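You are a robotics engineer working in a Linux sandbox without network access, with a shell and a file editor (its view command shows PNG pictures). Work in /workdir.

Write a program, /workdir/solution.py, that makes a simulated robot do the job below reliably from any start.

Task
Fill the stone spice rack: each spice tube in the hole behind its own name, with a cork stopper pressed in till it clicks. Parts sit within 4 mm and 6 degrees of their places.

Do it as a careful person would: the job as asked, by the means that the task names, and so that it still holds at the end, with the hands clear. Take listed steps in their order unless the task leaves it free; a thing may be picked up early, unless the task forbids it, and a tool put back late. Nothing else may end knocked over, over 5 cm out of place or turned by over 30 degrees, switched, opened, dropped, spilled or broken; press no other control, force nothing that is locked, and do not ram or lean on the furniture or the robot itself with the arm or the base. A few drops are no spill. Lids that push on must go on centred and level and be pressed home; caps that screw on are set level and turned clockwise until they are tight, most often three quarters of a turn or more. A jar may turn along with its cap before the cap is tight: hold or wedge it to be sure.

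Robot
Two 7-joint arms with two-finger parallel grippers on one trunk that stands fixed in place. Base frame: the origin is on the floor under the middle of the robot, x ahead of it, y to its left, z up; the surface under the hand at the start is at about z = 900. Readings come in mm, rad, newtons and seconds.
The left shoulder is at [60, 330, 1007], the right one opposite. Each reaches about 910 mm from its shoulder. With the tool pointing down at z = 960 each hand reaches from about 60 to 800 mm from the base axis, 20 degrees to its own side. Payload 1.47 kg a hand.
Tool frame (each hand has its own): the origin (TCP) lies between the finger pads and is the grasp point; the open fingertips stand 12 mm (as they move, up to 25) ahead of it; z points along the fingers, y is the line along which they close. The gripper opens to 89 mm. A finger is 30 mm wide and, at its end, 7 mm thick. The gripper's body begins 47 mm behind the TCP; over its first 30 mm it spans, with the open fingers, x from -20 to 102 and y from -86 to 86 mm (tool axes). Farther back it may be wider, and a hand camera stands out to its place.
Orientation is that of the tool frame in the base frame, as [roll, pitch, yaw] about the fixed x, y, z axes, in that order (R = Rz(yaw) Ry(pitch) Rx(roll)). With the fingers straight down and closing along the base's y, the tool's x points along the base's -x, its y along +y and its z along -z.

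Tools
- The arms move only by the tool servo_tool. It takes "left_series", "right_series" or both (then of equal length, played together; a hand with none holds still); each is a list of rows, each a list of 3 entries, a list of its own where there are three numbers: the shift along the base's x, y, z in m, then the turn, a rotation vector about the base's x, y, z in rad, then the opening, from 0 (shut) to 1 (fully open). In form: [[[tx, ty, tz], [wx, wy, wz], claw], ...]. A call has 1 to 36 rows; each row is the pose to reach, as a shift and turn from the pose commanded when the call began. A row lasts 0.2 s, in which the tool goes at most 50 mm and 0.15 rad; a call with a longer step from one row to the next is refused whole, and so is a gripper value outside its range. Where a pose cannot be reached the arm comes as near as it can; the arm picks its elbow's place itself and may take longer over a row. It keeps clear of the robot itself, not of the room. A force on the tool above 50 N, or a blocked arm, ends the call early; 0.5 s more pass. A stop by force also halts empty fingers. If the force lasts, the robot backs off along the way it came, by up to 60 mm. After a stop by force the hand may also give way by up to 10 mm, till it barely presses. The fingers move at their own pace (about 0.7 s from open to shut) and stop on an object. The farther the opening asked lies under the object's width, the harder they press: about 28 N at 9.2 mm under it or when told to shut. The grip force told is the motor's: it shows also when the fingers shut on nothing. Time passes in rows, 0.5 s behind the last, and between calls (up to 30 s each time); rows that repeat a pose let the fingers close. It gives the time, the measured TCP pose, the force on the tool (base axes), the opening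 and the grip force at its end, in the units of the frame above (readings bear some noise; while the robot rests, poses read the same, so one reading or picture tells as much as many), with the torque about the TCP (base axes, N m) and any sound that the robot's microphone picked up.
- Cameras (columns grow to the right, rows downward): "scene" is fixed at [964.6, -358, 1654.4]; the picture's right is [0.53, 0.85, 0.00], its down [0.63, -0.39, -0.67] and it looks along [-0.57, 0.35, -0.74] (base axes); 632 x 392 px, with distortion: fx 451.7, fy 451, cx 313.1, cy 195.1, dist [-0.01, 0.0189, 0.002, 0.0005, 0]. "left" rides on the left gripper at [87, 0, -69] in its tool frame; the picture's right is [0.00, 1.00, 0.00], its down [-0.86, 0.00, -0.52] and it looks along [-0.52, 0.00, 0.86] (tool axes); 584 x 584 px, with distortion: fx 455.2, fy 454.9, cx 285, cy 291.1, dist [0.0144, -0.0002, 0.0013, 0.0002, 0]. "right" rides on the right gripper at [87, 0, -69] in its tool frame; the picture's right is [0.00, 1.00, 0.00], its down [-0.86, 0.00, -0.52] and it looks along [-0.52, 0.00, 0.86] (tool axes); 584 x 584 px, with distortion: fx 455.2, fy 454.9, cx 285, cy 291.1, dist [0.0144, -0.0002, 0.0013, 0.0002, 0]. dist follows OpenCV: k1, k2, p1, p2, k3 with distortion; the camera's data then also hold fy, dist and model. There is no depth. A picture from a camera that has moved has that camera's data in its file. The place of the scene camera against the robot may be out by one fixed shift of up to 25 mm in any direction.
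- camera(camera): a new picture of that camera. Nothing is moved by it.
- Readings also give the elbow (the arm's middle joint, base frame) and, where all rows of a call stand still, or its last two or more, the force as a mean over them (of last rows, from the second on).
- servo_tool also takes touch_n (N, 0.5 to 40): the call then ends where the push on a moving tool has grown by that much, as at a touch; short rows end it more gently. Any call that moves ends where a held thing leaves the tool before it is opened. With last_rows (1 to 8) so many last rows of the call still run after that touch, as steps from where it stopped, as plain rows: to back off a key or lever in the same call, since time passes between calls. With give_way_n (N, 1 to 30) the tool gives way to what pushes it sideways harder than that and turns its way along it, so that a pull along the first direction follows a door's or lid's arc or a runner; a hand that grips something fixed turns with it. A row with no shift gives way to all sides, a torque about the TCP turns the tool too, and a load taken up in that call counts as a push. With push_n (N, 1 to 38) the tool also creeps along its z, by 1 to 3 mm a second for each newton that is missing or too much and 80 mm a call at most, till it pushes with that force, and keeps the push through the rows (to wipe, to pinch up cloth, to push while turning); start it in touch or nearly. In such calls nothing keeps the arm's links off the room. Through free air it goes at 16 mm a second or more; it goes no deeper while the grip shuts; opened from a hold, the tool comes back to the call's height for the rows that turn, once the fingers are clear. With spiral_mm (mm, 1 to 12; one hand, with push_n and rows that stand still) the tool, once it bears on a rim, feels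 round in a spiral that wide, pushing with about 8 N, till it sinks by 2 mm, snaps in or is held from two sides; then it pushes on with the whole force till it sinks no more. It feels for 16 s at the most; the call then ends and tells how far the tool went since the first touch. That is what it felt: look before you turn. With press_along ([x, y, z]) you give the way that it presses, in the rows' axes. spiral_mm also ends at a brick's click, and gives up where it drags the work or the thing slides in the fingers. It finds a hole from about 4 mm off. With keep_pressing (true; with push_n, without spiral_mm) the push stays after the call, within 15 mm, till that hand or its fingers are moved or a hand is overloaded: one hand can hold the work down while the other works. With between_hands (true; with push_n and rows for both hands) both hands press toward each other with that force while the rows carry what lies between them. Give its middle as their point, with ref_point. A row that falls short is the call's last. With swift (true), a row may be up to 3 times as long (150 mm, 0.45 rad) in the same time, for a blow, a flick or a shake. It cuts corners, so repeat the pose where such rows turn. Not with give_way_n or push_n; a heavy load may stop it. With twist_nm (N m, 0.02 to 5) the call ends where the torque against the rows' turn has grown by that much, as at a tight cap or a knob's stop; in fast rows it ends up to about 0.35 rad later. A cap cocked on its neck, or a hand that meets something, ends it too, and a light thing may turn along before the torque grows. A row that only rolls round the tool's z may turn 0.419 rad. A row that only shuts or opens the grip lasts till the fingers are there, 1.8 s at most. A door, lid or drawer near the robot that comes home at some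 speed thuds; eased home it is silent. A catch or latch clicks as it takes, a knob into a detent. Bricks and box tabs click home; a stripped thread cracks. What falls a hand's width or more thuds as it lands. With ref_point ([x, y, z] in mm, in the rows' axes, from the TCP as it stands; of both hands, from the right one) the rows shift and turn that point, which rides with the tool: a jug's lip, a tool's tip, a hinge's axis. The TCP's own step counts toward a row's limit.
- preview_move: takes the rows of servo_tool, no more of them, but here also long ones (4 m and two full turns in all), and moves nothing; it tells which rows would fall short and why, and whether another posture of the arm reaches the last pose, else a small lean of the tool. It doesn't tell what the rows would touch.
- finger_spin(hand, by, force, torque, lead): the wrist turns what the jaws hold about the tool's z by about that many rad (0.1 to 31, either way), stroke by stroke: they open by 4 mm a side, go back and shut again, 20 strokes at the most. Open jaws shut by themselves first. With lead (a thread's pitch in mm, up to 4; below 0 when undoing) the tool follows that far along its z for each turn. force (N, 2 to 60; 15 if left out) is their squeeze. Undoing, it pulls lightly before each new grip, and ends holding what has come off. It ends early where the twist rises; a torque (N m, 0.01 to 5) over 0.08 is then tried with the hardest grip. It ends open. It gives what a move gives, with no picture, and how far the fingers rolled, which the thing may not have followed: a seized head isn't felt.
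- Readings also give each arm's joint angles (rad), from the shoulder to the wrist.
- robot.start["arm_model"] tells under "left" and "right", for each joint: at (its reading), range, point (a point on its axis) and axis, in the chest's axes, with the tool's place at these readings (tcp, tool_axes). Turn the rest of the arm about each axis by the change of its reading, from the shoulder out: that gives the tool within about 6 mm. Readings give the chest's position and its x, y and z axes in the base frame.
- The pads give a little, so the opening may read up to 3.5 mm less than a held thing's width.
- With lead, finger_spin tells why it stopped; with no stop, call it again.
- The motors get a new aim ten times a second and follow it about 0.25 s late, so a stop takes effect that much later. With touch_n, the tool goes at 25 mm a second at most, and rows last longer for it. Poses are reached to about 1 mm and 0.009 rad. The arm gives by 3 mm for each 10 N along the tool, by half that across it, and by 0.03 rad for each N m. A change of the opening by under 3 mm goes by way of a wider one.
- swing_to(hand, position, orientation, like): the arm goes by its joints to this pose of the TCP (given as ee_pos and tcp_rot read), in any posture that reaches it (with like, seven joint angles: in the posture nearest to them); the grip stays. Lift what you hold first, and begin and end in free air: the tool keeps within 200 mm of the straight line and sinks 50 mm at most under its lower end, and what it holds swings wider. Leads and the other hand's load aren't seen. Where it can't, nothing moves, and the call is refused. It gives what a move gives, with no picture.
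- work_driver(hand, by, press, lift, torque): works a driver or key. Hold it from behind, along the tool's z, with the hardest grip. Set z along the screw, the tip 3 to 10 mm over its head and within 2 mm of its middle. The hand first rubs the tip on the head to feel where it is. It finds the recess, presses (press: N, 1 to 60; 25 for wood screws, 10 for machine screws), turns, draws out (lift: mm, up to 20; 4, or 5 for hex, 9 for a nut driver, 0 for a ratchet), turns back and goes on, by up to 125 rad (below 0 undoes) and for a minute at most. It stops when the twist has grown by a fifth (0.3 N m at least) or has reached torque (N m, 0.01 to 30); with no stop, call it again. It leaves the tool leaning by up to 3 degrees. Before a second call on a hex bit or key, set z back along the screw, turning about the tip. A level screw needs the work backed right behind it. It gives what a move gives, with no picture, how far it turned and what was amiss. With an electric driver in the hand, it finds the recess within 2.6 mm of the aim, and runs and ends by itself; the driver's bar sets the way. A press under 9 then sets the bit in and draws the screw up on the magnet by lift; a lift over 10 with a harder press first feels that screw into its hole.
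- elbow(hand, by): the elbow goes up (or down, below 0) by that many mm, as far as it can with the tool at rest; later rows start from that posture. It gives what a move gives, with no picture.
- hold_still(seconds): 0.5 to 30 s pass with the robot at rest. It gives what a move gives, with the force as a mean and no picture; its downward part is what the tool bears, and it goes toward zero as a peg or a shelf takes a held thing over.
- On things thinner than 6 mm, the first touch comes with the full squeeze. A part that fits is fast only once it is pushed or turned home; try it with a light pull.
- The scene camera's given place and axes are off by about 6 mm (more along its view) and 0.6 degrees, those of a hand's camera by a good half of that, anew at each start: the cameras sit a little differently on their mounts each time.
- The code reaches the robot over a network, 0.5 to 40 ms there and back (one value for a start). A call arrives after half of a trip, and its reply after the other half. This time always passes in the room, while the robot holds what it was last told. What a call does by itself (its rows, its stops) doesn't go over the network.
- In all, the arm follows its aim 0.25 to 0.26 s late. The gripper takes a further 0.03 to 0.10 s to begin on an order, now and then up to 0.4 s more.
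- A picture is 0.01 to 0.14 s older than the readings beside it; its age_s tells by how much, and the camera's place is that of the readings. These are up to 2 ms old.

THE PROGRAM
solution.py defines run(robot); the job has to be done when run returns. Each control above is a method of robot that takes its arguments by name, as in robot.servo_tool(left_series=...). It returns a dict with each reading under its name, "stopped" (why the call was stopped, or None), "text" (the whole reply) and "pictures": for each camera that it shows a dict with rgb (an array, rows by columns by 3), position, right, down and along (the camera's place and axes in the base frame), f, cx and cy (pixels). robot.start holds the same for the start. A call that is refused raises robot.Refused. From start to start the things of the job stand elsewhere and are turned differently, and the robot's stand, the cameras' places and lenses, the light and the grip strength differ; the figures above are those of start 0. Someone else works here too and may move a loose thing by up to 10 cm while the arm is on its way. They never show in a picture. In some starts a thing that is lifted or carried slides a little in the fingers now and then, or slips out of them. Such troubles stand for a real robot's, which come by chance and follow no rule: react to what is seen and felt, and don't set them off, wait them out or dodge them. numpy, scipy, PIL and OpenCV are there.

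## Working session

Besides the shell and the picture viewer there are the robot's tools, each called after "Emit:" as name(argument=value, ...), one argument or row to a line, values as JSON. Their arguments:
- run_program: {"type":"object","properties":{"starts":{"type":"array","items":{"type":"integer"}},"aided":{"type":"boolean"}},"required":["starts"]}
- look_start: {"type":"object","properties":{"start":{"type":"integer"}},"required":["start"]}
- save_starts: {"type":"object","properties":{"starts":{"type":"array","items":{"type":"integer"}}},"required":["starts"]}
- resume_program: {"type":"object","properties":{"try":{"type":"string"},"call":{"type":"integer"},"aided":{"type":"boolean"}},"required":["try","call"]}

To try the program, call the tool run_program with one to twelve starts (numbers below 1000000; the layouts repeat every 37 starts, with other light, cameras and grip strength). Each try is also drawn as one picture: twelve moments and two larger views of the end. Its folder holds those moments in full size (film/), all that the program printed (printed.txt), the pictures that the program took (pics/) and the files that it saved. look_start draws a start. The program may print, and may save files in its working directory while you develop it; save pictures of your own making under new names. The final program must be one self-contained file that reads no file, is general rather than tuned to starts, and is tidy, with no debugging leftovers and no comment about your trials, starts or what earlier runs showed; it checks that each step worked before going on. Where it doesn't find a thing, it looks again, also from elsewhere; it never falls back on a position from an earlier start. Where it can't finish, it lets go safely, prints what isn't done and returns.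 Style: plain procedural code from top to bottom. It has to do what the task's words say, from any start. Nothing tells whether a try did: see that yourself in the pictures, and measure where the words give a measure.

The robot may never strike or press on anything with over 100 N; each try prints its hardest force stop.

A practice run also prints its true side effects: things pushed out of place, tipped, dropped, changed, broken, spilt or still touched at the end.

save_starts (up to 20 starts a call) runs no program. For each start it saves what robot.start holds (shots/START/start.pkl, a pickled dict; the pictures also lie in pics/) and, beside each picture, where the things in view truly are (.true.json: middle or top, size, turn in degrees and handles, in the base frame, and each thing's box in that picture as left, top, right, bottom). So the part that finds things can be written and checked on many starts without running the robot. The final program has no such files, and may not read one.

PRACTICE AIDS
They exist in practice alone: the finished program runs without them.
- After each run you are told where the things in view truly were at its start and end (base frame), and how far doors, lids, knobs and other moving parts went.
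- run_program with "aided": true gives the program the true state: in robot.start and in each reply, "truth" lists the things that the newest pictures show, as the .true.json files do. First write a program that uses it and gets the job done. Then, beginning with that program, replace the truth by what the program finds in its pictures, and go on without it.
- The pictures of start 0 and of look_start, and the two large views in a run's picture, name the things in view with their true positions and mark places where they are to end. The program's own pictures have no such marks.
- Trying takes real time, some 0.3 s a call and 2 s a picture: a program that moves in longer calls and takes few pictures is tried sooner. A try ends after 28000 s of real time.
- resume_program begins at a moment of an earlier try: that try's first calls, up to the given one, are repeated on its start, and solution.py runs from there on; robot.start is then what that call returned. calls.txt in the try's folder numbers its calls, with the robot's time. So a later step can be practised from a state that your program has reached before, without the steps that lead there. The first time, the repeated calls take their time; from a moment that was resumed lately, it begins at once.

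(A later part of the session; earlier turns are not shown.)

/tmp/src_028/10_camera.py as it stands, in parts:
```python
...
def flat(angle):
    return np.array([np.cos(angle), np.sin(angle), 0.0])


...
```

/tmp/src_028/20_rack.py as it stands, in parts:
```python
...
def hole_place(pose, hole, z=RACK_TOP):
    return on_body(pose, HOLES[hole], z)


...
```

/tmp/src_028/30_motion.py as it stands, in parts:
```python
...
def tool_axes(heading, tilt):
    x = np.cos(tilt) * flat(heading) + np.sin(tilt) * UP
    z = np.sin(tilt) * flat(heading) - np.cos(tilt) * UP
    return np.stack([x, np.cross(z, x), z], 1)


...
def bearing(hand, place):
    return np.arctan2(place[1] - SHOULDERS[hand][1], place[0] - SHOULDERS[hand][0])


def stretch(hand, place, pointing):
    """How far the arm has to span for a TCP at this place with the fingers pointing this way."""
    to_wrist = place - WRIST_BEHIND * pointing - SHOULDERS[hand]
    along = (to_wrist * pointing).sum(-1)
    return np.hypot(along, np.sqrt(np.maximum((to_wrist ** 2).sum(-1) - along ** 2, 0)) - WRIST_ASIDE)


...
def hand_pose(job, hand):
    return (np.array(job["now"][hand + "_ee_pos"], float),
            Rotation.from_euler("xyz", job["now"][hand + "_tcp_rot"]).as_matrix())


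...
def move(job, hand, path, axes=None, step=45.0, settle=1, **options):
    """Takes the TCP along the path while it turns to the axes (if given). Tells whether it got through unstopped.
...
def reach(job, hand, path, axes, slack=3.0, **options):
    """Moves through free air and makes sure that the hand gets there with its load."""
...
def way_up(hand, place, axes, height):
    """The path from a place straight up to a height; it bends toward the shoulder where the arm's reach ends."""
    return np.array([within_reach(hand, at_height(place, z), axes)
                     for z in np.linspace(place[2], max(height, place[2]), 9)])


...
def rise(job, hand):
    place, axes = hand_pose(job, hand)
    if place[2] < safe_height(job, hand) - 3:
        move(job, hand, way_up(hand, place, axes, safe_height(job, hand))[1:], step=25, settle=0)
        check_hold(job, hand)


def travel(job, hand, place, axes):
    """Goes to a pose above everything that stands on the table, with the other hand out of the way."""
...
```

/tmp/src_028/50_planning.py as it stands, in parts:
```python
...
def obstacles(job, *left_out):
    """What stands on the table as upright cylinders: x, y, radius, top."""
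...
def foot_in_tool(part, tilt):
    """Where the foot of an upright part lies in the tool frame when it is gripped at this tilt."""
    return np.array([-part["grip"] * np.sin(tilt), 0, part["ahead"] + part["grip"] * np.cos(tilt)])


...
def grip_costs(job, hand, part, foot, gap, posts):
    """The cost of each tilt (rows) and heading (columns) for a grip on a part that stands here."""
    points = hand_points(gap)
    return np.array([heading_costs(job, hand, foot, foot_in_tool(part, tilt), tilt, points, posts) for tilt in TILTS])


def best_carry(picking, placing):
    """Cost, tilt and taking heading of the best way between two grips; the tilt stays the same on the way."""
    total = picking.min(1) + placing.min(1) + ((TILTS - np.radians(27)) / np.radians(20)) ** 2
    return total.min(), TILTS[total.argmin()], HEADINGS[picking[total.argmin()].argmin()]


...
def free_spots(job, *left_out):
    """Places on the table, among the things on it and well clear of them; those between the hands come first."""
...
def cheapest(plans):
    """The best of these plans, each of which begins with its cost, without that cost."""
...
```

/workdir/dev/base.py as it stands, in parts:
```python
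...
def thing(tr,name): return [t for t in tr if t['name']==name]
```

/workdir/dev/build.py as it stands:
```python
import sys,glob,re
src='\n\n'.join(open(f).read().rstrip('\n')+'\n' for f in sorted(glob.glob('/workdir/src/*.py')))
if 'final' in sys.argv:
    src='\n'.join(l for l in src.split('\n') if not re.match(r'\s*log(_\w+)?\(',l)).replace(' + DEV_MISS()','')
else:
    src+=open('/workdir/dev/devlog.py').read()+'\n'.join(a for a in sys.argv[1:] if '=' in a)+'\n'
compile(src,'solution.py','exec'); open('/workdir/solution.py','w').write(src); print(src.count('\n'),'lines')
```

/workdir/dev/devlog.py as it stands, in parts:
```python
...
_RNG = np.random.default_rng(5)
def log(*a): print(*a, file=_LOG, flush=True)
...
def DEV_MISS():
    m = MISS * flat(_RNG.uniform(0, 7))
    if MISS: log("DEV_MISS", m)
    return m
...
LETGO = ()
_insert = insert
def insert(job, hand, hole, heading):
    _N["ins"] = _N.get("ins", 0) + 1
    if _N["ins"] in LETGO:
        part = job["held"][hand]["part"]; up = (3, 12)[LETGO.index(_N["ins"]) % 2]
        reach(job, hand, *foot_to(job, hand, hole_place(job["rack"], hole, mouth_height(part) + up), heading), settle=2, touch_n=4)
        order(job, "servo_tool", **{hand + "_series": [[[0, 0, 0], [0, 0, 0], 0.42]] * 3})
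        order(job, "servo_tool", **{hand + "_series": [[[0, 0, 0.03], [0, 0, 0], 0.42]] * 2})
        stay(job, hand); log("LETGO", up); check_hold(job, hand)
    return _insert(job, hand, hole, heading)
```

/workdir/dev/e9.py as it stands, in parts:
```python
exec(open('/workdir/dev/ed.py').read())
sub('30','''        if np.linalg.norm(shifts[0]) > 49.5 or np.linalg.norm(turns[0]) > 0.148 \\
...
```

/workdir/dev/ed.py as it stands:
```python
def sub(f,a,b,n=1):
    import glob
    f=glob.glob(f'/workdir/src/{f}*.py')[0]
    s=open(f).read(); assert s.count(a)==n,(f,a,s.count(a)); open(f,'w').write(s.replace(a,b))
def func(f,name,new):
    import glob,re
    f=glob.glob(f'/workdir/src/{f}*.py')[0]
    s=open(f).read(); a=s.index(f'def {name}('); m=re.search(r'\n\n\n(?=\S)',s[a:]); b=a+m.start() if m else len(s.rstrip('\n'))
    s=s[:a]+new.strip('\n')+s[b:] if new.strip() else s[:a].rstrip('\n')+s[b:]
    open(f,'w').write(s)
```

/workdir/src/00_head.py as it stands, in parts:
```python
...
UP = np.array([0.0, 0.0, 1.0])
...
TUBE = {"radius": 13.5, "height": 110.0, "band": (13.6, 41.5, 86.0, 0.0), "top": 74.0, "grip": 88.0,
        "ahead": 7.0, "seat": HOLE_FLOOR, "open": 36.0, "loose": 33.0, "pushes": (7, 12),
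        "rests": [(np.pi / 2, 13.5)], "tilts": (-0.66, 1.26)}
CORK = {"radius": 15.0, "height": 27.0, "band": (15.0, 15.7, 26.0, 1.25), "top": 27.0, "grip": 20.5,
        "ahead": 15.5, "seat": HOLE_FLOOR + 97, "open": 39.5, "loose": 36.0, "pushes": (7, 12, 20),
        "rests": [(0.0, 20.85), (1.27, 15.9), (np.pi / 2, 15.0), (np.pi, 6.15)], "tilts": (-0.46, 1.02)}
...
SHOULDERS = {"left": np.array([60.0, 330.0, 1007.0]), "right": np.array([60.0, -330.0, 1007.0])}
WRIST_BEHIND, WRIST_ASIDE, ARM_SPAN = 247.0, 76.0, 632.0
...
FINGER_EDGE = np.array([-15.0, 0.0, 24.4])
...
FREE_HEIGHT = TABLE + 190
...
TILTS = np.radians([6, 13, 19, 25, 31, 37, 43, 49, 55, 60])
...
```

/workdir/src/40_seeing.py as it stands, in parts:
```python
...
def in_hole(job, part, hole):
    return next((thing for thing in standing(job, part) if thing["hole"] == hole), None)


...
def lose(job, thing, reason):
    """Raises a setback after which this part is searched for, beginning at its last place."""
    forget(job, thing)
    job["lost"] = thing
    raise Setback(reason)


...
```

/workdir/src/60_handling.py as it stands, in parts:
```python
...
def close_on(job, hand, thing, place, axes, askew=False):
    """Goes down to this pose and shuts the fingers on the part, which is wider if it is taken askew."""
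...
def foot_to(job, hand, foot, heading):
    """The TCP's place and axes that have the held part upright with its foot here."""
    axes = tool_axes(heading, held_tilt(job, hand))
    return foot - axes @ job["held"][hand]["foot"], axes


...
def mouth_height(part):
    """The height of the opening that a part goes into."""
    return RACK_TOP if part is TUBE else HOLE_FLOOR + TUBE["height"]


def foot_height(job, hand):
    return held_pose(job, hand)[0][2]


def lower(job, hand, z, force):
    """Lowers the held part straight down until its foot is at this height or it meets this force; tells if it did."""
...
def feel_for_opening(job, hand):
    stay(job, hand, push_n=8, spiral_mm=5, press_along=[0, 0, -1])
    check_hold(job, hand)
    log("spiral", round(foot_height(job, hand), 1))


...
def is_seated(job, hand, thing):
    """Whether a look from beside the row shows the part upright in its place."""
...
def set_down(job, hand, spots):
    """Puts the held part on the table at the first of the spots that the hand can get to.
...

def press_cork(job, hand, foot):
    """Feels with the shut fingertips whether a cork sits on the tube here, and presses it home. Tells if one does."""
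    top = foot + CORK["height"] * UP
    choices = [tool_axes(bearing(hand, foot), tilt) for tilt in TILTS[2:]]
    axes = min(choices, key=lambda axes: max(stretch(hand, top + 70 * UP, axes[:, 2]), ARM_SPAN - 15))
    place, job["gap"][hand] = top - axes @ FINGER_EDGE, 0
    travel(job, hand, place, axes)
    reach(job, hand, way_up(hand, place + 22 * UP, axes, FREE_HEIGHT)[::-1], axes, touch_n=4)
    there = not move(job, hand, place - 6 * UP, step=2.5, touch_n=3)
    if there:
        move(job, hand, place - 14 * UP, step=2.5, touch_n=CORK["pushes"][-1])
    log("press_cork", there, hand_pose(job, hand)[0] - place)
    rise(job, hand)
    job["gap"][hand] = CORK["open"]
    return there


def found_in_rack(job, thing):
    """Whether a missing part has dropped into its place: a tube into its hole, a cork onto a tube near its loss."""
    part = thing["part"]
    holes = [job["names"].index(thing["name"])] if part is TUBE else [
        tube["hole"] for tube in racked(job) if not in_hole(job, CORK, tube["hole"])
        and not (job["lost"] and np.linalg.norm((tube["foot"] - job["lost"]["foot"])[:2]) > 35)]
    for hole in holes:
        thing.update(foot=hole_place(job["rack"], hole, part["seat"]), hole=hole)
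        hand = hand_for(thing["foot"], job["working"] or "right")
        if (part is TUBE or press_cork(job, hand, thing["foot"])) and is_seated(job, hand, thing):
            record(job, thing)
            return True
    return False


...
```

```bash
cd /workdir && cat > /tmp/t20.py <<'E'
import glob,re
n=dict(tube=0,cork=0)
for f in sorted(glob.glob('runs/0[12]*/log.txt')):
    if int(f[5:8])<16: continue
    L=[l for l in open(f).read().split('\n') if l.startswith(('plan ','see_held','TRUTH held','lower','spiral','SETBACK','DEV_MISS','is_seated','DROPPED','LETGO'))]
    blocks=[];
    for l in L:
        if l.startswith('plan '): blocks.append([l])
        elif blocks: blocks[-1].append(l)
    for b in blocks:
        kind='cork' if "'cork'" in b[0] else 'tube'; n[kind]+=1
        if any(l.startswith(('DEV_MISS','DROPPED')) for l in b): continue
        sp=[l for l in b if l.startswith('spiral')]; sl=[i for i,l in enumerate(b) if 'SLID' in l]
        if sp or (sl and kind=='tube'):
            first=next((i for i,l in enumerate(b) if l.startswith('lower')),len(b))
            sh=[i for i in range(first) if b[i].startswith('see_held')]
            s=''
            if sh: s=re.sub(r'\s+',' ',b[sh[-1]][9:]+' | '+b[sh[-1]+1][11:] if sh[-1]+1<len(b) else '')
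            print(f[5:-8],kind,b[0].split(',')[1],s,[l[:12] for l in b if l.startswith(('lower','spiral'))][:5] if sp else '')
print(n)
E
python /tmp/t20.py | cut -c1-210
```

```text
016_start194 tube  0.23 [-0.25 0. 0.38] 0.0 1.48 1.47 | [-0.13 0.17 -0.11] 0  ['lower 935.1', 'spiral 908.0']
016_start194 tube  0.33 [0. 0. 0.] 0.0 1.56 1.56 | [-0.29 0.33 -0.1 ] 0  ['lower 935.6', 'spiral 907.7']
016_start194 tube  0.33 [-0.75 0.12 -0.38] 0.0 1.41 0.97 SLID | [-0.44 -0.37 -0.87] 0  
016_start194 tube  0.33 [-1. 0. 5.25] 1.4 1.17 0.95 SLID | [-0.61 -0.17 -1.52] 0  
016_start194 tube  0.33 [0. 0. 0.] 0.0 1.57 1.57 | [-0.21 -0.55 -0.3 ] 1  ['lower 932.1', 'spiral 908.1']
016_start194 cork  0.33 [-0.25 0. 0.38] 0.0 1.22 1.21 | [ 0.69 0.29 -0.4 ] 1  ['lower 1017.8', 'spiral 1005.', 'lower 1005.1']
016_start194 cork  0.44 [ 0. -0.25 0.38] 0.0 1.08 1.04 | [0.58 0.67 0.14] 0  ['lower 1017.9', 'spiral 1005.', 'lower 1005.2']
016_start194 cork  0.65 [ 0. -0.12 1.12] 0.0 1.28 1.27 | [1.04 0.69 0.3 ] 0  ['lower 1017.8', 'spiral 1005.', 'lower 1005.1']
016_start195 tube  0.96 [0. 0. 0.] 0.0 1.63 1.63 | [-0.36 -0.09 -0.24] 0  ['lower 936.6', 'spiral 908.2']
016_start195 tube  0.54 [0. 0. 0.] 0.0 1.63 1.63 | [-0.01 -0.43 -0.3 ] 0  ['lower 935.0', 'spiral 907.8']
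016_start195 cork  0.44 [0. 0. 0.] 0.0 1.04 1.04 | [ 0.27 -0.09 0.09] 0  ['lower 1017.9', 'spiral 1005.', 'lower 1005.1']
016_start195 cork  0.44 [ 0. -0.12 0. ] 0.3 1.14 1.13 | [-1.32 0.16 -0.39] 0  ['lower 1018.2', 'spiral 1005.', 'lower 1005.4']
016_start196 tube  0.54 [-0.5 0. 0. ] 0.0 1.45 1.16 SLID | [ 0.13 0.21 -0.11] 0  
016_start196 tube  0.33 [ 0. -0.12 0. ] 0.0 1.51 1.51 | [0.42 0.25 0. ] 0  ['lower 936.4', 'spiral 908.1']
016_start196 tube  0.44 [0. 0.12 1.5 ] 2.3 1.46 1.26 SLID | [-0.39 0.21 -0.72] 0  
016_start197 tube  0.54 [0. 0. 0.38] 1.7 1.33 1.13 SLID | [ 0.19 -0.31 -0.11] 1  
016_start197 tube  0.44 [-0.25 -0.25 -1.12] 0.3 1.3 0.95 SLID | [-0.03 0.14 -1.42] 0  
016_start197 tube  0.44 [0. 0. 0.] 0.0 1.63 1.63 | [-0.42 -0.35 -0.1 ] 0  ['lower 935.4', 'spiral 907.8']
016_start197 tube  0.44 [-0.5 0. -0.75] 0.6 1.47 0.95 SLID | [-0.19 -0.24 -0.54] 0  
016_start199 tube  0.54 [-0.25 0. -0.38] 0.0 1.38 1.24 SLID | [ 0.02 -0.5 -0.17] 0  
016_start199 tube  0.44 [0. 0. 0.] 0.0 1.65 1.65 | [-0.61 -0.32 0.29] 0  ['lower 935.4', 'spiral 907.7']
016_start199 tube  0.44 [0. 0. 0.] 0.0 1.64 1.64 | [ 0.23 -0.27 -0.21] 0  ['lower 934.8', 'spiral 907.7']
016_start201 tube  0.44 [0. 0. 0.] 0.0 1.65 1.65 | [ 0.27 -0.17 -0.11] 0  ['lower 936.6', 'spiral 908.5']
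016_start201 tube  0.44 [0. 0. 0.] 0.0 1.55 1.55 | [-0.08 -0.16 -0.5 ] 0  ['lower 935.4', 'spiral 908.0']
016_start201 cork  0.44 [ 0. -0.12 0. ] -0.3 1.13 1.11 | [ 0.43 -0.41 0.39] 0  ['lower 1015.5', 'spiral 1004.', 'lower 1004.5']
016_start201 cork  0.75 [0. 0. 0.] 0.0 1.59 1.59 | [ 0.68 -0.42 0.06] 1  ['lower 1017.5', 'spiral 1005.', 'lower 1004.9']
016_start202 tube  0.23 [-0.5 0. 8.25] 1.7 1.11 0.58 SLID | [-0.03 0.57 -1.16] 1  
016_start202 tube  0.33 [ 0. -0.12 18.38] -0.3 0.91 0.37 SLID | [-0.21 0.21 -0.54] 0  
016_start209 tube  0.54 [0.5 0. 1.5] 2.3 1.17 0.97 SLID | [-0.8 -0.15 -0.09] 0  ['lower 936.1', 'spiral 908.1']
016_start209 tube  0.44 [0. 0. 0.] 0.0 1.48 1.48 | [-0.91 0.21 0.31] 0  ['lower 935.5', 'spiral 908.0']
016_start209 tube  0.44 [0. 0.12 0. ] 0.0 1.49 1.48 | [ 0.12 0.37 -0.09] 1  ['lower 935.2', 'spiral 908.1']
016_start209 tube  0.44 [0. 0.12 0. ] 0.0 1.46 1.46 | [ 0.18 -0.08 -0.41] 0  ['lower 935.2', 'spiral 907.7']
016_start209 cork  0.44 [ 0. 0. -0.38] 0.0 1.08 1.05 | [ 0.08 -0.17 -0.59] 0  ['lower 1017.9', 'spiral 1005.', 'lower 1005.3']
016_start209 cork  0.65 [0. 0. 0.] 0.0 1.32 1.32 | [-0.34 -0.01 0.33] 1  ['lower 1017.7', 'spiral 1004.', 'lower 1004.8']
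016_start210 cork  0.65 [0. 0. 0.] -0.9 1.39 1.38 | [0.74 0.06 0.13] 1  ['lower 1017.7', 'spiral 1005.', 'lower 1005.2']
017_start198 tube  0.44 [ 0. -0.12 0. ] 0.0 1.47 1.45 | [-0.49 -0.02 0.01] 0  ['lower 935.9', 'spiral 908.4']
017_start198 tube  0.44 [ 0. -0.25 -1.5 ] 0.0 1.19 0.99 SLID | [-0.39 0.28 -0.91] 0  
017_start198 tube  0.44 [0.25 0. 3.38] 0.9 1.5 0.89 SLID | [ 0.05 -0.04 -0.11] 0  
017_start211 tube  0.44 [ 0. -0.12 0. ] 0.0 1.52 1.5 | [-0.43 -0.36 0.7 ] 0  ['lower 935.6', 'spiral 907.9']
017_start213 tube  0.23 [-1.5 0. 4.5] 1.1 1.08 0.87 SLID | [-0.21 0.14 -1.02] 0  
017_start213 cork  0.44 [ 0. -0.25 0. ] 0.0 1.16 1.11 | [ 0.09 -0.41 -0.29] 0  ['lower 1017.9', 'spiral 1005.', 'lower 1005.2']
017_start214 tube  0.44 [ 0. 0. -0.38] 0.0 1.6 1.59 | [-0.49 -0. 0.21] 0  ['lower 936.3', 'spiral 908.1']
017_start214 tube  0.44 [0. 0. 0.] 0.0 1.61 1.61 | [ 0.4 -0.25 0.4 ] 0  ['lower 936.4', 'spiral 908.2']
017_start215 tube  0.44 [ 0. 0. -0.38] 0.0 1.58 1.57 | [ 0.72 -0.28 0.09] 0  ['lower 936.4', 'spiral 908.0']
017_start215 tube  0.44 [0. 0. 4.88] 0.0 1.5 0.77 SLID | [-0.13 0.29 0.69] 0  
017_start219 tube  0.54 [0. 0. 0.] -0.3 1.54 1.53 | [ 0.38 -0.07 -0.2 ] 0  ['lower 934.8', 'spiral 907.9']
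017_start219 tube  0.33 [0. 0. 0.] 0.0 1.54 1.54 | [ 0.67 -0.26 0.4 ] 0  ['lower 935.2', 'spiral 908.1']
017_start219 tube  0.33 [-0.5 0. 0.38] 0.6 0.98 0.83 SLID | [-0.7 0.46 -0.68] 0  
017_start220 tube  0.54 [ 0. 0. -0.38] -0.3 1.52 1.52 | [-1.11 -0.54 -0.29] 0  ['lower 935.2', 'spiral 907.7']
017_start220 tube  0.54 [0. 0. 0.] 0.3 1.57 1.57 | [ 0.5 -0.25 -0.3 ] 0  ['lower 935.5', 'spiral 907.5']
017_start221 tube  0.44 [0. 0. 0.] 0.0 1.58 1.58 | [-0.79 -0.45 -0.5 ] 0  ['lower 935.3', 'spiral 907.9']
017_start221 cork  0.54 [ 0. -0.12 0. ] 0.0 1.04 1.03 | [0.26 0.16 0.6 ] 0  ['lower 1017.8', 'spiral 1005.', 'lower 1005.0']
017_start221 cork  0.54 [ 0. -0.25 0. ] 0.0 1.11 1.09 | [ 0.28 0.31 -0.13] 0  ['lower 1018.2', 'spiral 1005.', 'lower 1005.1']
017_start222 tube  0.44 [0. 0. 0.] 0.0 1.45 1.45 | [0.1 0.1 0.51] 0  ['lower 935.2', 'spiral 907.8']
017_start222 tube  0.33 [ 0. -0.12 0. ] 0.0 1.59 1.58 | [ 0.34 -0.48 0.2 ] 0  ['lower 935.4', 'spiral 907.9']
017_start239 tube  0.44 [0. 0. 0.] 0.0 1.56 1.56 | [-0.08 -0.44 0.39] 0  ['lower 935.0', 'spiral 907.7']
017_start239 cork  0.44 [ 0.5 -0.25 -0.75] 0.0 0.95 0.89 | [ 0.48 -0.38 0.43] 0  ['lower 1017.5', 'spiral 1005.', 'lower 1005.0']
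017_start239 cork  0.44 [ 0. -0.12 0. ] 0.0 1.02 1.01 | [-0.09 -0.42 -0.49] 0  ['lower 1017.9', 'spiral 1005.', 'lower 1005.2']
018_start239 tube  0.33 [-0.25 0. 0.38] 0.0 1.45 1.45 | [-0.2 1.3 0.31] 1  ['lower 935.8', 'spiral 907.2']
018_start239 tube  0.44 [0. 0. 0.] 0.0 1.49 1.49 | [-0.06 -0.84 -0.08] 0  ['lower 935.7', 'spiral 907.7']
018_start239 tube  0.33 [0. 0. 0.] 0.0 1.55 1.55 | [ 0.62 -0.87 0.41] 0  ['lower 934.9', 'spiral 908.1']
018_start239 cork  0.44 [ 0. -0.38 0.38] 0.0 1.02 0.93 | [ 0.81 -0.46 -0.1 ] 1  ['lower 1017.7', 'spiral 1005.', 'lower 1005.4']
018_start239 cork  0.44 [ 0.5 0. -0.75] 0.0 1.03 0.97 | [ 0.33 -0.19 0.39] 0  ['lower 1018.0', 'spiral 1005.', 'lower 1005.4']
018_start300 tube  0.23 [0. 0. 0.] 0.0 1.55 1.55 | [-1.5 -0.35 0.2 ] 0  ['lower 933.8', 'spiral 908.3']
018_start300 tube  0.44 [0. 0. 0.] 0.0 1.59 1.59 | [0.52 0.02 0.6 ] 0  ['lower 935.4', 'spiral 907.7']
018_start300 tube  0.33 [ 0. 0. -0.38] -0.3 1.62 1.62 | [-0.12 -0.76 0.2 ] 0  ['lower 936.1', 'spiral 907.8']
018_start300 cork  0.44 [-0.25 -0.25 0.38] 0.0 1.13 1.07 | [ 0.09 -0.3 0.38] 0  ['lower 1017.9', 'spiral 1005.', 'lower 1005.3']
018_start300 cork  0.33 [-0.25 -0.12 0.38] 0.0 0.99 0.98 | [ 1.33 0.19 -0.01] 0  ['lower 1017.9', 'spiral 1005.', 'lower 1005.1']
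018_start300 cork  0.33 [ 0.25 -0.12 -0.38] 0.0 0.97 0.96 | [-0.34 -0.21 0.52] 0  ['lower 1017.8', 'spiral 1005.', 'lower 1005.3']
018_start300 cork  0.33 [0. 0. 0.] 0.0 1.08 1.08 | [ 1.17 -0.1 0.61] 1  ['lower 1017.9', 'spiral 1005.', 'lower 1005.1']
018_start302 tube  0.65 [0. 0. 0.] 0.0 1.5 1.5 | [ 0.46 -0.32 -0.2 ] 0  ['lower 935.8', 'spiral 907.9']
018_start302 cork  0.33 [ 0.5 -0.25 -0.75] 0.0 0.87 0.86 | [-0.58 0.1 -0.28] 1  ['lower 1017.9', 'spiral 1005.', 'lower 1005.1']
018_start302 cork  0.33 [ 0. -0.25 0. ] 0.0 0.98 0.94 | [0.39 0.23 0.31] 1  ['lower 1017.8', 'spiral 1005.', 'lower 1005.0']
018_start304 tube  0.54 [ 0. 0. -0.38] 0.0 1.58 1.56 | [ 0.69 -0.56 0.3 ] 1  ['lower 935.5', 'spiral 907.0']
018_start304 cork  0.54 [0. 0. 1.5] 0.6 1.09 1.09 | [0. 0.22 0.11] 1  ['lower 1017.7', 'spiral 1005.', 'lower 1005.4']
018_start306 tube  0.44 [ 0. -0.25 -0.38] -0.3 1.47 1.41 | [-1.14 0.01 -0.29] 1  ['lower 935.9', 'spiral 907.9']
018_start308 tube  0.54 [0. 0. 0.] 0.0 1.64 1.64 | [-0.72 0.39 -0.3 ] 0  ['lower 936.1', 'spiral 908.2']
018_start308 cork  0.44 [ 0. -0.12 0. ] 0.0 1.31 1.3 | [0.5 0.25 0.19] 1  ['lower 1017.7', 'spiral 1004.', 'lower 1005.1']
018_start310 cork  0.65 [ 0. -0.25 1.12] 0.0 1.37 1.32 | [-0.5 0.51 0.03] 0  ['lower 1018.1', 'spiral 1005.', 'lower 1005.1']
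018_start312 cork  0.65 [ 0. -0.12 0. ] 0.0 1.42 1.41 | [1.18 0.6 0.53] 0  ['lower 1017.9', 'spiral 1005.', 'lower 1005.0']
018_start314 tube  0.23 [ 0. -0.12 0. ] 0.0 1.57 1.57 | [-0.41 -0.42 0.09] 0  ['lower 936.4', 'spiral 907.6']
018_start314 tube  0.33 [-0.25 0. 0.38] 0.0 1.55 1.53 | [-0.17 -0.38 -0.31] 0  ['lower 936.2', 'spiral 907.5']
018_start314 tube  0.33 [0. 0. 0.] 0.0 1.62 1.62 | [-0.25 -0.22 -0.2 ] 0  ['lower 936.1', 'spiral 908.4']
018_start314 tube  0.23 [0. 0. 0.] 0.0 1.56 1.56 | [-0.4 0.25 0.3 ] 0  ['lower 935.6', 'spiral 907.5']
018_start314 tube  0.44 [-0.5 0. -0.75] 0.0 1.34 1.02 SLID | [-0.17 0.09 -1.04] 0  
018_start314 tube  0.33 [0. 0. 0.] 0.0 1.59 1.59 | [-0.26 0.07 -0.11] 0  ['lower 936.0', 'spiral 907.6']
018_start314 cork  0.54 [ 0. 0.12 -0.38] 0.0 1.19 1.19 | [ 0.16 0.75 -0.33] 1  ['lower 1017.7', 'spiral 1005.', 'lower 1005.1']
018_start316 tube  0.54 [ 0. 0. -0.38] -0.3 1.33 1.32 | [-0.07 0.61 0.41] 0  ['lower 935.3', 'spiral 907.8']
018_start318 tube  0.96 [ 0. 0. -0.38] 0.0 1.62 1.62 | [-0.61 -0.35 0.91] 0  ['lower 935.5', 'spiral 907.3']
021_start407 tube  0.33 [ 0. -0.12 1.12] 1.4 1.45 1.34 | [ 0.24 0.01 -2.13] 0  ['lower 937.2', 'spiral 909.9']
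021_start411 tube  0.23 [0. 0.12 0. ] 1.1 1.4 1.23 SLID | [-0.32 0.19 -0.39] 0  
021_start415 tube  0.44 [ 0. 0. -0.75] 0.0 1.54 1.48 | [ 0.05 -0.24 -0.5 ] 0  ['lower 935.9', 'spiral 908.2']
021_start415 tube  0.44 [-0.75 0. -0.38] 1.1 1.29 0.86 SLID | [-0.59 0.45 -0.25] 0  
021_start415 tube  0.44 [-1. 0.12 16.5 ] 0.0 1.3 0.5 SLID | [ 0.95 -0.65 7.49] 1 BIG 
021_start415 tube  0.44 [-0.5 0. -0.38] 0.0 1.43 1.13 SLID | [-0.4 -0.04 0.03] 0  
021_start417 tube  0.54 [-0.25 0. 0.38] -0.3 1.54 1.53 | [-0.76 0.05 -0.19] 0  ['lower 934.9', 'spiral 908.2']
021_start419 tube  0.44 [ 0. 0.12 12. ] -0.3 1.09 0.48 SLID | [ 0.1 -0.58 0.37] 1  
021_start419 tube  0.44 [0. 0. 5.62] 0.0 1.43 0.72 SLID | [-0.42 0.33 0.63] 0  
021_start419 cork  0.44 [0. 0. 0.] 0.0 1.03 1.03 | [-0.29 -0.16 0.09] 0  ['lower 1018.2', 'spiral 1005.', 'lower 1005.4']
021_start421 tube  0.44 [0. 0. 0.] 0.0 1.61 1.61 | [ 0.47 -0.42 0.1 ] 0  ['lower 935.9', 'spiral 908.0']
021_start421 tube  0.44 [0. 0. 0.] 0.0 1.56 1.56 | [ 0.21 -0.53 -0.3 ] 0  ['lower 936.2', 'spiral 907.8']
021_start423 tube  0.33 [0. 0. 1.5] 0.9 1.46 1.32 SLID | [ 0.47 -0.01 -0.54] 0  
021_start423 tube  0.44 [-0.5 0. -1.12] 0.6 1.42 0.82 SLID | [-0.38 -0.56 -2.1 ] 0  
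021_start425 cork  0.54 [ 0. -0.12 0.38] 0.0 1.16 1.14 | [ 0.05 -0.07 0.01] 0  ['lower 1017.9', 'spiral 1005.', 'lower 1005.1']
021_start431 tube  0.65 [0.5 0.25 0. ] 1.7 1.03 0.99 | [-1.97 1.43 -0.11] 0  ['lower 935.7', 'spiral 907.8']
021_start431 tube  0.44 [0.25 0.12 0.75] 0.9 1.45 1.41 | [ 0.88 -0.05 -1.6 ] 1  ['lower 936.9', 'spiral 909.4']
021_start431 tube  0.44 [-0.25 0. -0.38] 0.3 1.26 1.09 SLID | [ 0.08 0.11 -0.07] 0  
021_start435 tube  0.54 [ 0. 0. -0.38] -0.3 1.44 1.44 | [ 0.17 0.18 -0.31] 0  ['lower 935.4', 'spiral 908.0']
021_start435 tube  0.44 [ 0. -0.12 0. ] 0.0 1.65 1.63 | [-0.76 -0.56 -0.19] 0  ['lower 935.0', 'spiral 907.7']
021_start441 tube  0.33 [0. 0. 0.] 0.0 1.55 1.55 | [ 0.01 -0.78 0.69] 0  ['lower 934.8', 'spiral 907.9']
022_start445 cork  0.44 [ 0. -0.12 0. ] 0.3 1.18 1.17 | [-0.02 -0.12 -0.19] 0  ['lower 1018.0', 'spiral 1005.', 'lower 1005.1']
022_start448 tube  0.44 [0. 0. 0.] 0.0 1.56 1.56 | [-0.23 0.49 0.61] 0  ['lower 935.9', 'spiral 908.0']
022_start448 cork  0.33 [0. 0. 0.] 0.6 1.07 1.05 | [-0.56 -1.01 -0.03] 1  ['lower 1018.1', 'spiral 1005.', 'lower 1005.2']
022_start448 cork  0.54 [0. 0. 0.] 0.0 1.14 1.14 | [-1.67 -1.12 0.21] 180 BIG ['lower 1018.1', 'spiral 1018.', 'lower 1017.9', 'spiral 1017.', 'lower 1017.7']
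022_start451 tube  0.54 [0. 0. 0.] 0.0 1.44 1.44 | [0.35 0.54 0.19] 0  ['lower 935.1', 'spiral 907.8']
022_start451 tube  0.44 [-0.5 0. -0.75] 2.0 1.17 0.82 SLID | [-0.13 0.64 -1.06] 2  ['lower 938.1', 'spiral 908.9']
022_start451 tube  0.33 [ 0. -0.12 0.38] 0.9 1.27 1.21 | [-0.67 -0.14 -0.52] 1  ['lower 936.5', 'spiral 909.4']
022_start451 cork  0.54 [ 0. 0. -0.38] 0.0 1.44 1.43 | [-0.39 -0.04 -0.31] 1  ['lower 1017.8', 'spiral 1004.', 'lower 1004.9']
022_start452 tube  0.44 [0. 0. 0.] 0.0 1.63 1.63 | [-0.25 0.46 0.4 ] 0  ['lower 935.3', 'spiral 907.8']
022_start452 cork  0.54 [ 0. 0.12 -0.38] 0.0 1.11 1.11 | [-0.02 -0.21 -0.61] 0  ['lower 1016.1', 'spiral 1005.', 'lower 1005.5']
022_start454 tube  0.44 [0. 0. 0.] 0.0 1.6 1.6 | [-0.28 0.28 0.39] 1  ['lower 936.1', 'spiral 907.7']
022_start454 tube  0.44 [0. 0. 0.] 0.0 1.5 1.5 | [0.14 0.14 0.49] 1  ['lower 935.6', 'spiral 907.9']
022_start454 cork  0.54 [ 0. 0. -0.38] 0.0 1.18 1.18 | [0.19 0.19 0.04] 0  ['lower 1018.0', 'spiral 1005.', 'lower 1005.0']
022_start454 cork  0.44 [0. 0.12 0. ] 0.0 1.06 1.04 | [ 0.91 -0.25 -0.01] 0  ['lower 1017.9', 'spiral 1005.', 'lower 1005.3']
022_start459 tube  0.96 [0. 0. 4.5] 0.3 1.56 1.05 SLID | [-0.13 -0.35 0.96] 0  
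022_start459 tube  0.44 [-0.25 0. -1.12] 0.3 1.36 0.99 SLID | [ 0.15 0.05 -1.59] 0  
022_start459 tube  0.44 [ 0. 0. -0.38] -0.3 1.59 1.59 | [ 0.18 -0.24 -0.01] 1  ['lower 934.8', 'spiral 907.7']
022_start459 tube  0.33 [0. 0. 0.] 0.0 1.59 1.59 | [0.53 0.32 0.21] 0  ['lower 936.7', 'spiral 908.1']
022_start463 tube  0.44 [-0.5 -0.12 -1.5 ] -0.3 1.2 0.86 SLID | [ 0.69 -0.11 -0.9 ] 1  
022_start463 tube  0.44 [0. 0. 0.] 0.0 1.52 1.52 | [ 0.25 -0.69 -0.01] 0  ['lower 935.5', 'spiral 907.9']
022_start463 tube  0.33 [0. 0. 0.38] 0.3 1.43 1.43 | [-0.25 -0.63 -0.01] 0  ['lower 935.8', 'spiral 908.3']
022_start463 tube  0.44 [0. 0. 0.] 0.0 1.64 1.64 | [ 0.36 -0.11 0.1 ] 0  ['lower 935.2', 'spiral 907.8']
022_start463 cork  0.23 [ 0. 0. -0.75] -1.1 1.07 1.06 | [-2.22 -6.76 0.38] 180 BIG ['lower 1017.9', 'spiral 1018.', 'lower 1017.9', 'spiral 1018.', 'lower 1017.8']
022_start467 tube  0.65 [0. 0. 0.] 0.0 1.51 1.51 | [-0.4 -0.55 -0.09] 0  ['lower 932.0', 'spiral 907.9']
022_start467 cork  0.65 [ 0. -0.12 0. ] 0.0 1.49 1.49 | [ 0.4 -0.23 0.9 ] 1  ['lower 1017.1', 'spiral 1004.', 'lower 1004.2']
022_start471 tube  0.75 [ 0. 0. -0.38] 0.0 1.36 1.37 | [-0.89 -0.09 -0.29] 0  ['lower 936.2', 'spiral 907.9']
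022_start471 tube  0.33 [0. 0. 2.25] 0.9 1.42 1.18 SLID | [ 0.21 0.43 -1.14] 0  
022_start477 tube  0.33 [-0.25 0. 0.38] 0.0 1.51 1.51 | [-0.05 -0.19 -0.1 ] 0  ['lower 935.4', 'spiral 908.1']
022_start477 tube  0.65 [ 0. 0. -0.38] 0.0 1.32 1.32 | [ 0.47 -0.53 0.2 ] 0  ['lower 935.4', 'spiral 907.9']
022_start477 cork  0.54 [0. 0. 0.75] 0.0 1.17 1.18 | [ 0.21 -0.18 0.09] 1  ['lower 1017.9', 'spiral 1005.', 'lower 1005.2']
025_start481 tube  0.44 [0. 0. 0.] 0.0 1.66 1.66 | [-0.36 0.32 0.39] 0  ['lower 937.4', 'spiral 908.4']
025_start481 tube  0.33 [0. 0. 0.] 0.0 1.64 1.64 | [-1.32 0.11 0. ] 1  ['lower 935.4', 'spiral 908.3']
025_start481 cork  0.33 [0. 0. 0.] 0.0 1.09 1.09 | [ 0.24 0.39 -0.01] 0  ['lower 1017.8', 'spiral 1005.', 'lower 1005.4']
025_start484 tube  0.65 [-1. 0. 0.38] -0.9 1.22 1.03 SLID | [ 1.52 0.68 -0.2 ] 0  ['lower 938.2', 'spiral 909.1']
025_start484 tube  0.44 [-0.25 0.12 1.88] 0.9 1.45 1.33 | [-0. 0.49 -2.39] 1 BIG ['lower 937.2', 'spiral 910.4']
025_start484 tube  0.44 [0. 0. 0.] 0.0 1.58 1.58 | [-0.31 -0.54 0.09] 0  ['lower 935.3', 'spiral 907.6']
025_start489 tube  0.86 [0. 0. 2.25] 0.9 1.3 1.11 SLID | [ 0.02 -0.6 -0.35] 0  
025_start491 tube  0.65 [ 0. 0. -0.38] 0.0 1.58 1.58 | [-0.57 0.24 0.2 ] 0  ['lower 936.2', 'spiral 907.7']
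025_start491 tube  0.54 [ 0. 0.25 16.12] -0.9 1.1 0.47 SLID | [-0.01 -0.6 -0.04] 0  
025_start494 tube  0.54 [0. 0. 0.] -0.3 1.56 1.55 | [-0.92 0.18 -0.5 ] 0  ['lower 935.5', 'spiral 907.8']
025_start494 tube  0.44 [0. 0. 0.] 0.0 1.65 1.65 | [-0.44 -0.26 0.19] 1  ['lower 935.8', 'spiral 908.1']
025_start494 cork  0.44 [ 0.25 -0.12 -1.12] 0.0 0.99 0.97 | [-0.88 -0.21 -0.21] 0  ['lower 1015.1', 'spiral 1005.', 'lower 1005.3']
025_start494 cork  0.44 [ 0. -0.12 -0.75] 0.0 1.18 1.13 | [-0.51 0.27 0.69] 0  ['lower 1017.3', 'spiral 1004.', 'lower 1004.5']
025_start496 tube  0.44 [0. 0. 0.] 0.0 1.55 1.55 | [ 0.44 -0.23 0.1 ] 0  ['lower 935.0', 'spiral 908.0']
025_start496 tube  0.44 [0. 0.12 0. ] 0.0 1.56 1.55 | [ 0.5 0.33 -0.2 ] 0  ['lower 935.7', 'spiral 908.1']
025_start496 tube  0.44 [0. 0. 0.] 0.0 1.56 1.56 | [ 0.56 -0.24 0.71] 0  ['lower 932.5', 'spiral 907.9']
025_start496 cork  0.44 [ 0. -0.12 0. ] 0.0 1.23 1.21 | [0.07 0.03 0.2 ] 0  ['lower 1018.1', 'spiral 1005.', 'lower 1005.2']
025_start503 tube  0.96 [0. 0. 0.] 0.0 1.61 1.61 | [0.07 0.41 0.3 ] 0  ['lower 934.7', 'spiral 907.8']
025_start503 tube  0.54 [ 0. -0.25 0.38] 0.9 1.28 1.19 | [ 1.05 -0.41 -0.21] 2  ['lower 936.0', 'spiral 908.4']
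025_start503 tube  0.75 [ 0. 0. -0.38] 0.0 1.53 1.53 | [ 0.49 -0.01 -0. ] 0  ['lower 935.3', 'spiral 908.2']
025_start503 tube  0.44 [0. 0.38 9.38] 0.0 1.26 0.53 SLID | [-0.62 -0.13 -0.73] 0  
025_start503 tube  0.44 [ 0. -0.12 1.12] 1.7 1.47 1.33 SLID | [-0.15 0.11 -0.61] 0  
025_start503 tube  0.33 [0. 0. 0.] 0.0 1.51 1.51 | [0.14 0.07 0.4 ] 0  ['lower 936.1', 'spiral 907.9']
025_start503 cork  0.44 [ 0. 0. -0.38] 0.0 0.85 0.86 | [-0.85 -0.02 0.39] 0  ['lower 1017.8', 'spiral 1005.', 'lower 1005.0']
025_start503 cork  0.44 [ 0. -0.12 0. ] 0.3 0.8 0.8 | [-0.23 -0.65 0.42] 0  ['lower 1018.0', 'spiral 1005.', 'lower 1005.2']
025_start511 tube  0.54 [0. 0.12 4.88] 0.3 1.38 0.89 SLID | [ 0.48 -0.16 0.59] 0  
025_start511 tube  0.44 [-0.75 0. -1.12] 0.6 1.29 0.66 SLID | [ 0.74 -0.52 -1.4 ] 0  
025_start515 tube  0.33 [0. 0. 0.] 0.0 1.53 1.53 | [-0.62 -0.23 0.02] 0  ['lower 935.3', 'spiral 907.6']
029_start1005 tube  0.44 [ 0. 0. -1.12] 0.3 1.38 1.25 SLID | [-0.31 0.53 -0.94] 1  
029_start1005 tube  0.65 [-3.25 -0.12 2.62] -2.0 1.12 0.6 SLID | [ 1.12 1.07 -0.95] 1  ['lower 937.6', 'spiral 937.4', 'lower 937.3', 'spiral 936.2']
029_start1005 cork  0.44 [ 0. -0.38 0. ] 0.0 1.16 1.12 | [-0.75 -0.78 0.42] 0  ['lower 1017.8', 'spiral 1005.', 'lower 1005.0']
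029_start1005 tube  0.1 [ 0. -0.12 0. ] 0.0 1.48 1.47 | [ 0.26 -0.67 0.5 ] 1  ['lower 935.3', 'spiral 907.5']
029_start1010 tube  0.65 [ 0. 0.12 -0.75] 0.0 1.19 1.18 | [ 1.04 -0.71 0.2 ] 0  ['lower 935.9', 'spiral 908.2']
029_start1010 tube  0.44 [ 0. -0.12 0. ] 0.0 1.46 1.45 | [-0.04 -0.17 0.2 ] 0  ['lower 935.4', 'spiral 907.9']
029_start1010 tube  0.44 [0. 0. 0.] 0.0 1.64 1.64 | [ 0.16 0.5 -0.2 ] 0  ['lower 935.1', 'spiral 907.9']
029_start1010 tube  0.33 [0. 0. 0.38] 0.3 1.51 1.51 | [-0.43 0.38 -0.51] 0  ['lower 936.1', 'spiral 908.1']
029_start520 tube  0.54 [0. 0. 0.] 0.0 1.65 1.65 | [0.74 0.18 0.5 ] 0  ['lower 935.6', 'spiral 908.0']
029_start520 tube  0.54 [0. 0. 0.] 0.0 1.27 1.27 | [ 0.71 0.19 -0.3 ] 0  ['lower 935.6', 'spiral 907.1']
029_start520 tube  0.44 [0. 0. 0.] 0.0 1.54 1.54 | [0.77 0.01 0.5 ] 0  ['lower 935.1', 'spiral 906.8']
029_start520 tube  0.44 [-0.25 0.25 -0.38] 0.3 1.33 1.06 SLID | [ 0.1 -0.19 -0.17] 0  
{'tube': 778, 'cork': 614}
```

```bash
cd /workdir && python - <<'E'
exec(open('dev/ed.py').read())
func('60','insert','''
def touch_down(job, hand, hole, heading):
    """Lowers the held part onto its opening.

    A tube that lands beside its hole may have turned in the fingers, which hardly shows from above: it is tried
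    again as if it leaned a little one way or the other.
    """
    held = job["held"][hand]
    part, seen, mouth = held["part"], (held["foot"], held["axis"]), mouth_height(held["part"])
    for lean in (0, 0.04, -0.04, 0.08, -0.08, 0) if part is TUBE else (0,):
        held["foot"], held["axis"] = Rotation.from_rotvec((0, lean, 0)).apply(seen)
        over = hole_place(job["rack"], hole, mouth + 6) + DEV_MISS()
        reach(job, hand, *foot_to(job, hand, over, heading), settle=2, touch_n=4)
        lower(job, hand, part["seat"] - 6, 3)
        if foot_height(job, hand) < mouth - 1:
            return


def insert(job, hand, hole, heading):
    """Puts the held part into its opening, feeling for it if need be. Tells whether it went home."""
    part = job["held"][hand]["part"]
    mouth, job["clicked"] = mouth_height(part), False
    touch_down(job, hand, hole, heading)
    if foot_height(job, hand) > mouth - 8 and not job["clicked"]:
        feel_for_opening(job, hand)
    for force in part["pushes"]:
        high = foot_height(job, hand) - part["seat"]
        if high < mouth - 8 - part["seat"] and (high > 2.5 if part is TUBE else force == 7 or not job["clicked"]):
            lower(job, hand, part["seat"] - min(force, 14), force)
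    high = foot_height(job, hand) - part["seat"]
    return -9 < high < 8 if part is TUBE else job["clicked"]
''')
func('60','press_cork','''
def feel_for_cork(job, hand, foot):
    """How much higher than a seated cork's top the shut fingertips get over this tube; a level cork is pressed home."""
    top = foot + CORK["height"] * UP
    choices = [tool_axes(bearing(hand, foot), tilt) for tilt in TILTS[2:]]
    axes = min(choices, key=lambda choice: max(stretch(hand, top + 70 * UP, choice[:, 2]), ARM_SPAN - 15))
    place, job["gap"][hand] = top - axes @ FINGER_EDGE, 0
    travel(job, hand, place, axes)
    reach(job, hand, way_up(hand, place + 22 * UP, axes, FREE_HEIGHT)[::-1], axes, touch_n=4)
    move(job, hand, place - 7 * UP, step=2.5, touch_n=3)
    high = hand_pose(job, hand)[0][2] - place[2]
    if abs(high) < 4:
        move(job, hand, place - 14 * UP, step=2.5, touch_n=CORK["pushes"][-1])
    log("feel_for_cork", high)
    rise(job, hand)
    job["gap"][hand] = CORK["open"]
    return high


def lift_off(job, cork):
    """Takes a cork that sits askew off its tube and puts it on the table."""
    gap, posts = CORK["open"] + 8, obstacles(job, in_hole(job, TUBE, cork["hole"]))
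    costs = {hand: grip_costs(job, hand, CORK, cork["foot"], gap, posts) for hand in SHOULDERS}
    tilt, heading, hand = cheapest([(*best_carry(costs[hand], 0 * TILTS[:, None]), hand) for hand in SHOULDERS])
    axes, grip = tool_axes(heading, tilt), foot_in_tool(CORK, tilt)
    place, job["gap"][hand], job["trying"] = cork["foot"] + 7 * UP - axes @ grip, gap, (cork["foot"], heading)
    travel(job, hand, place, axes)
    close_on(job, hand, cork, place, axes, askew=True)
    job["held"][hand] = {"thing": cork, "part": CORK, "foot": grip, "axis": UP @ axes}
    set_down(job, hand, free_spots(job))
''')
sub('60','''        if (part is TUBE or press_cork(job, hand, thing["foot"])) and is_seated(job, hand, thing):
''','''        high = 0 if part is TUBE else feel_for_cork(job, hand, thing["foot"])
        if high >= 4:
            lift_off(job, thing)
            lose(job, thing, "a cork sat askew on its tube")
        if high > -4 and is_seated(job, hand, thing):
''')
s=open('dev/devlog.py').read()
s=s.replace('up = (3, 12)[LETGO.index(_N["ins"]) % 2]','up = (12, 16, 20)[LETGO.index(_N["ins"]) % 3]')
s=s.replace('mouth_height(part) + up), heading)','mouth_height(part) + up) + 3 * flat(_RNG.uniform(0, 7)), heading)')
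s=s.replace('''    return _insert(job, hand, hole, heading)''','''    if LEAN and job["held"][hand]["part"] is TUBE:
        h = job["held"][hand]; a = _RNG.uniform(0.03, LEAN) * _RNG.choice([-1, 1]); log("DEV_LEAN", round(a, 3))
        h["foot"], h["axis"] = Rotation.from_rotvec((0, a, 0)).apply((h["foot"], h["axis"]))
    return _insert(job, hand, hole, heading)
LEAN = 0''')
open('dev/devlog.py','w').write(s)
E
python dev/build.py 'LETGO=(9,11,13)' LEAN=0.1
```

```text
2093 lines
```

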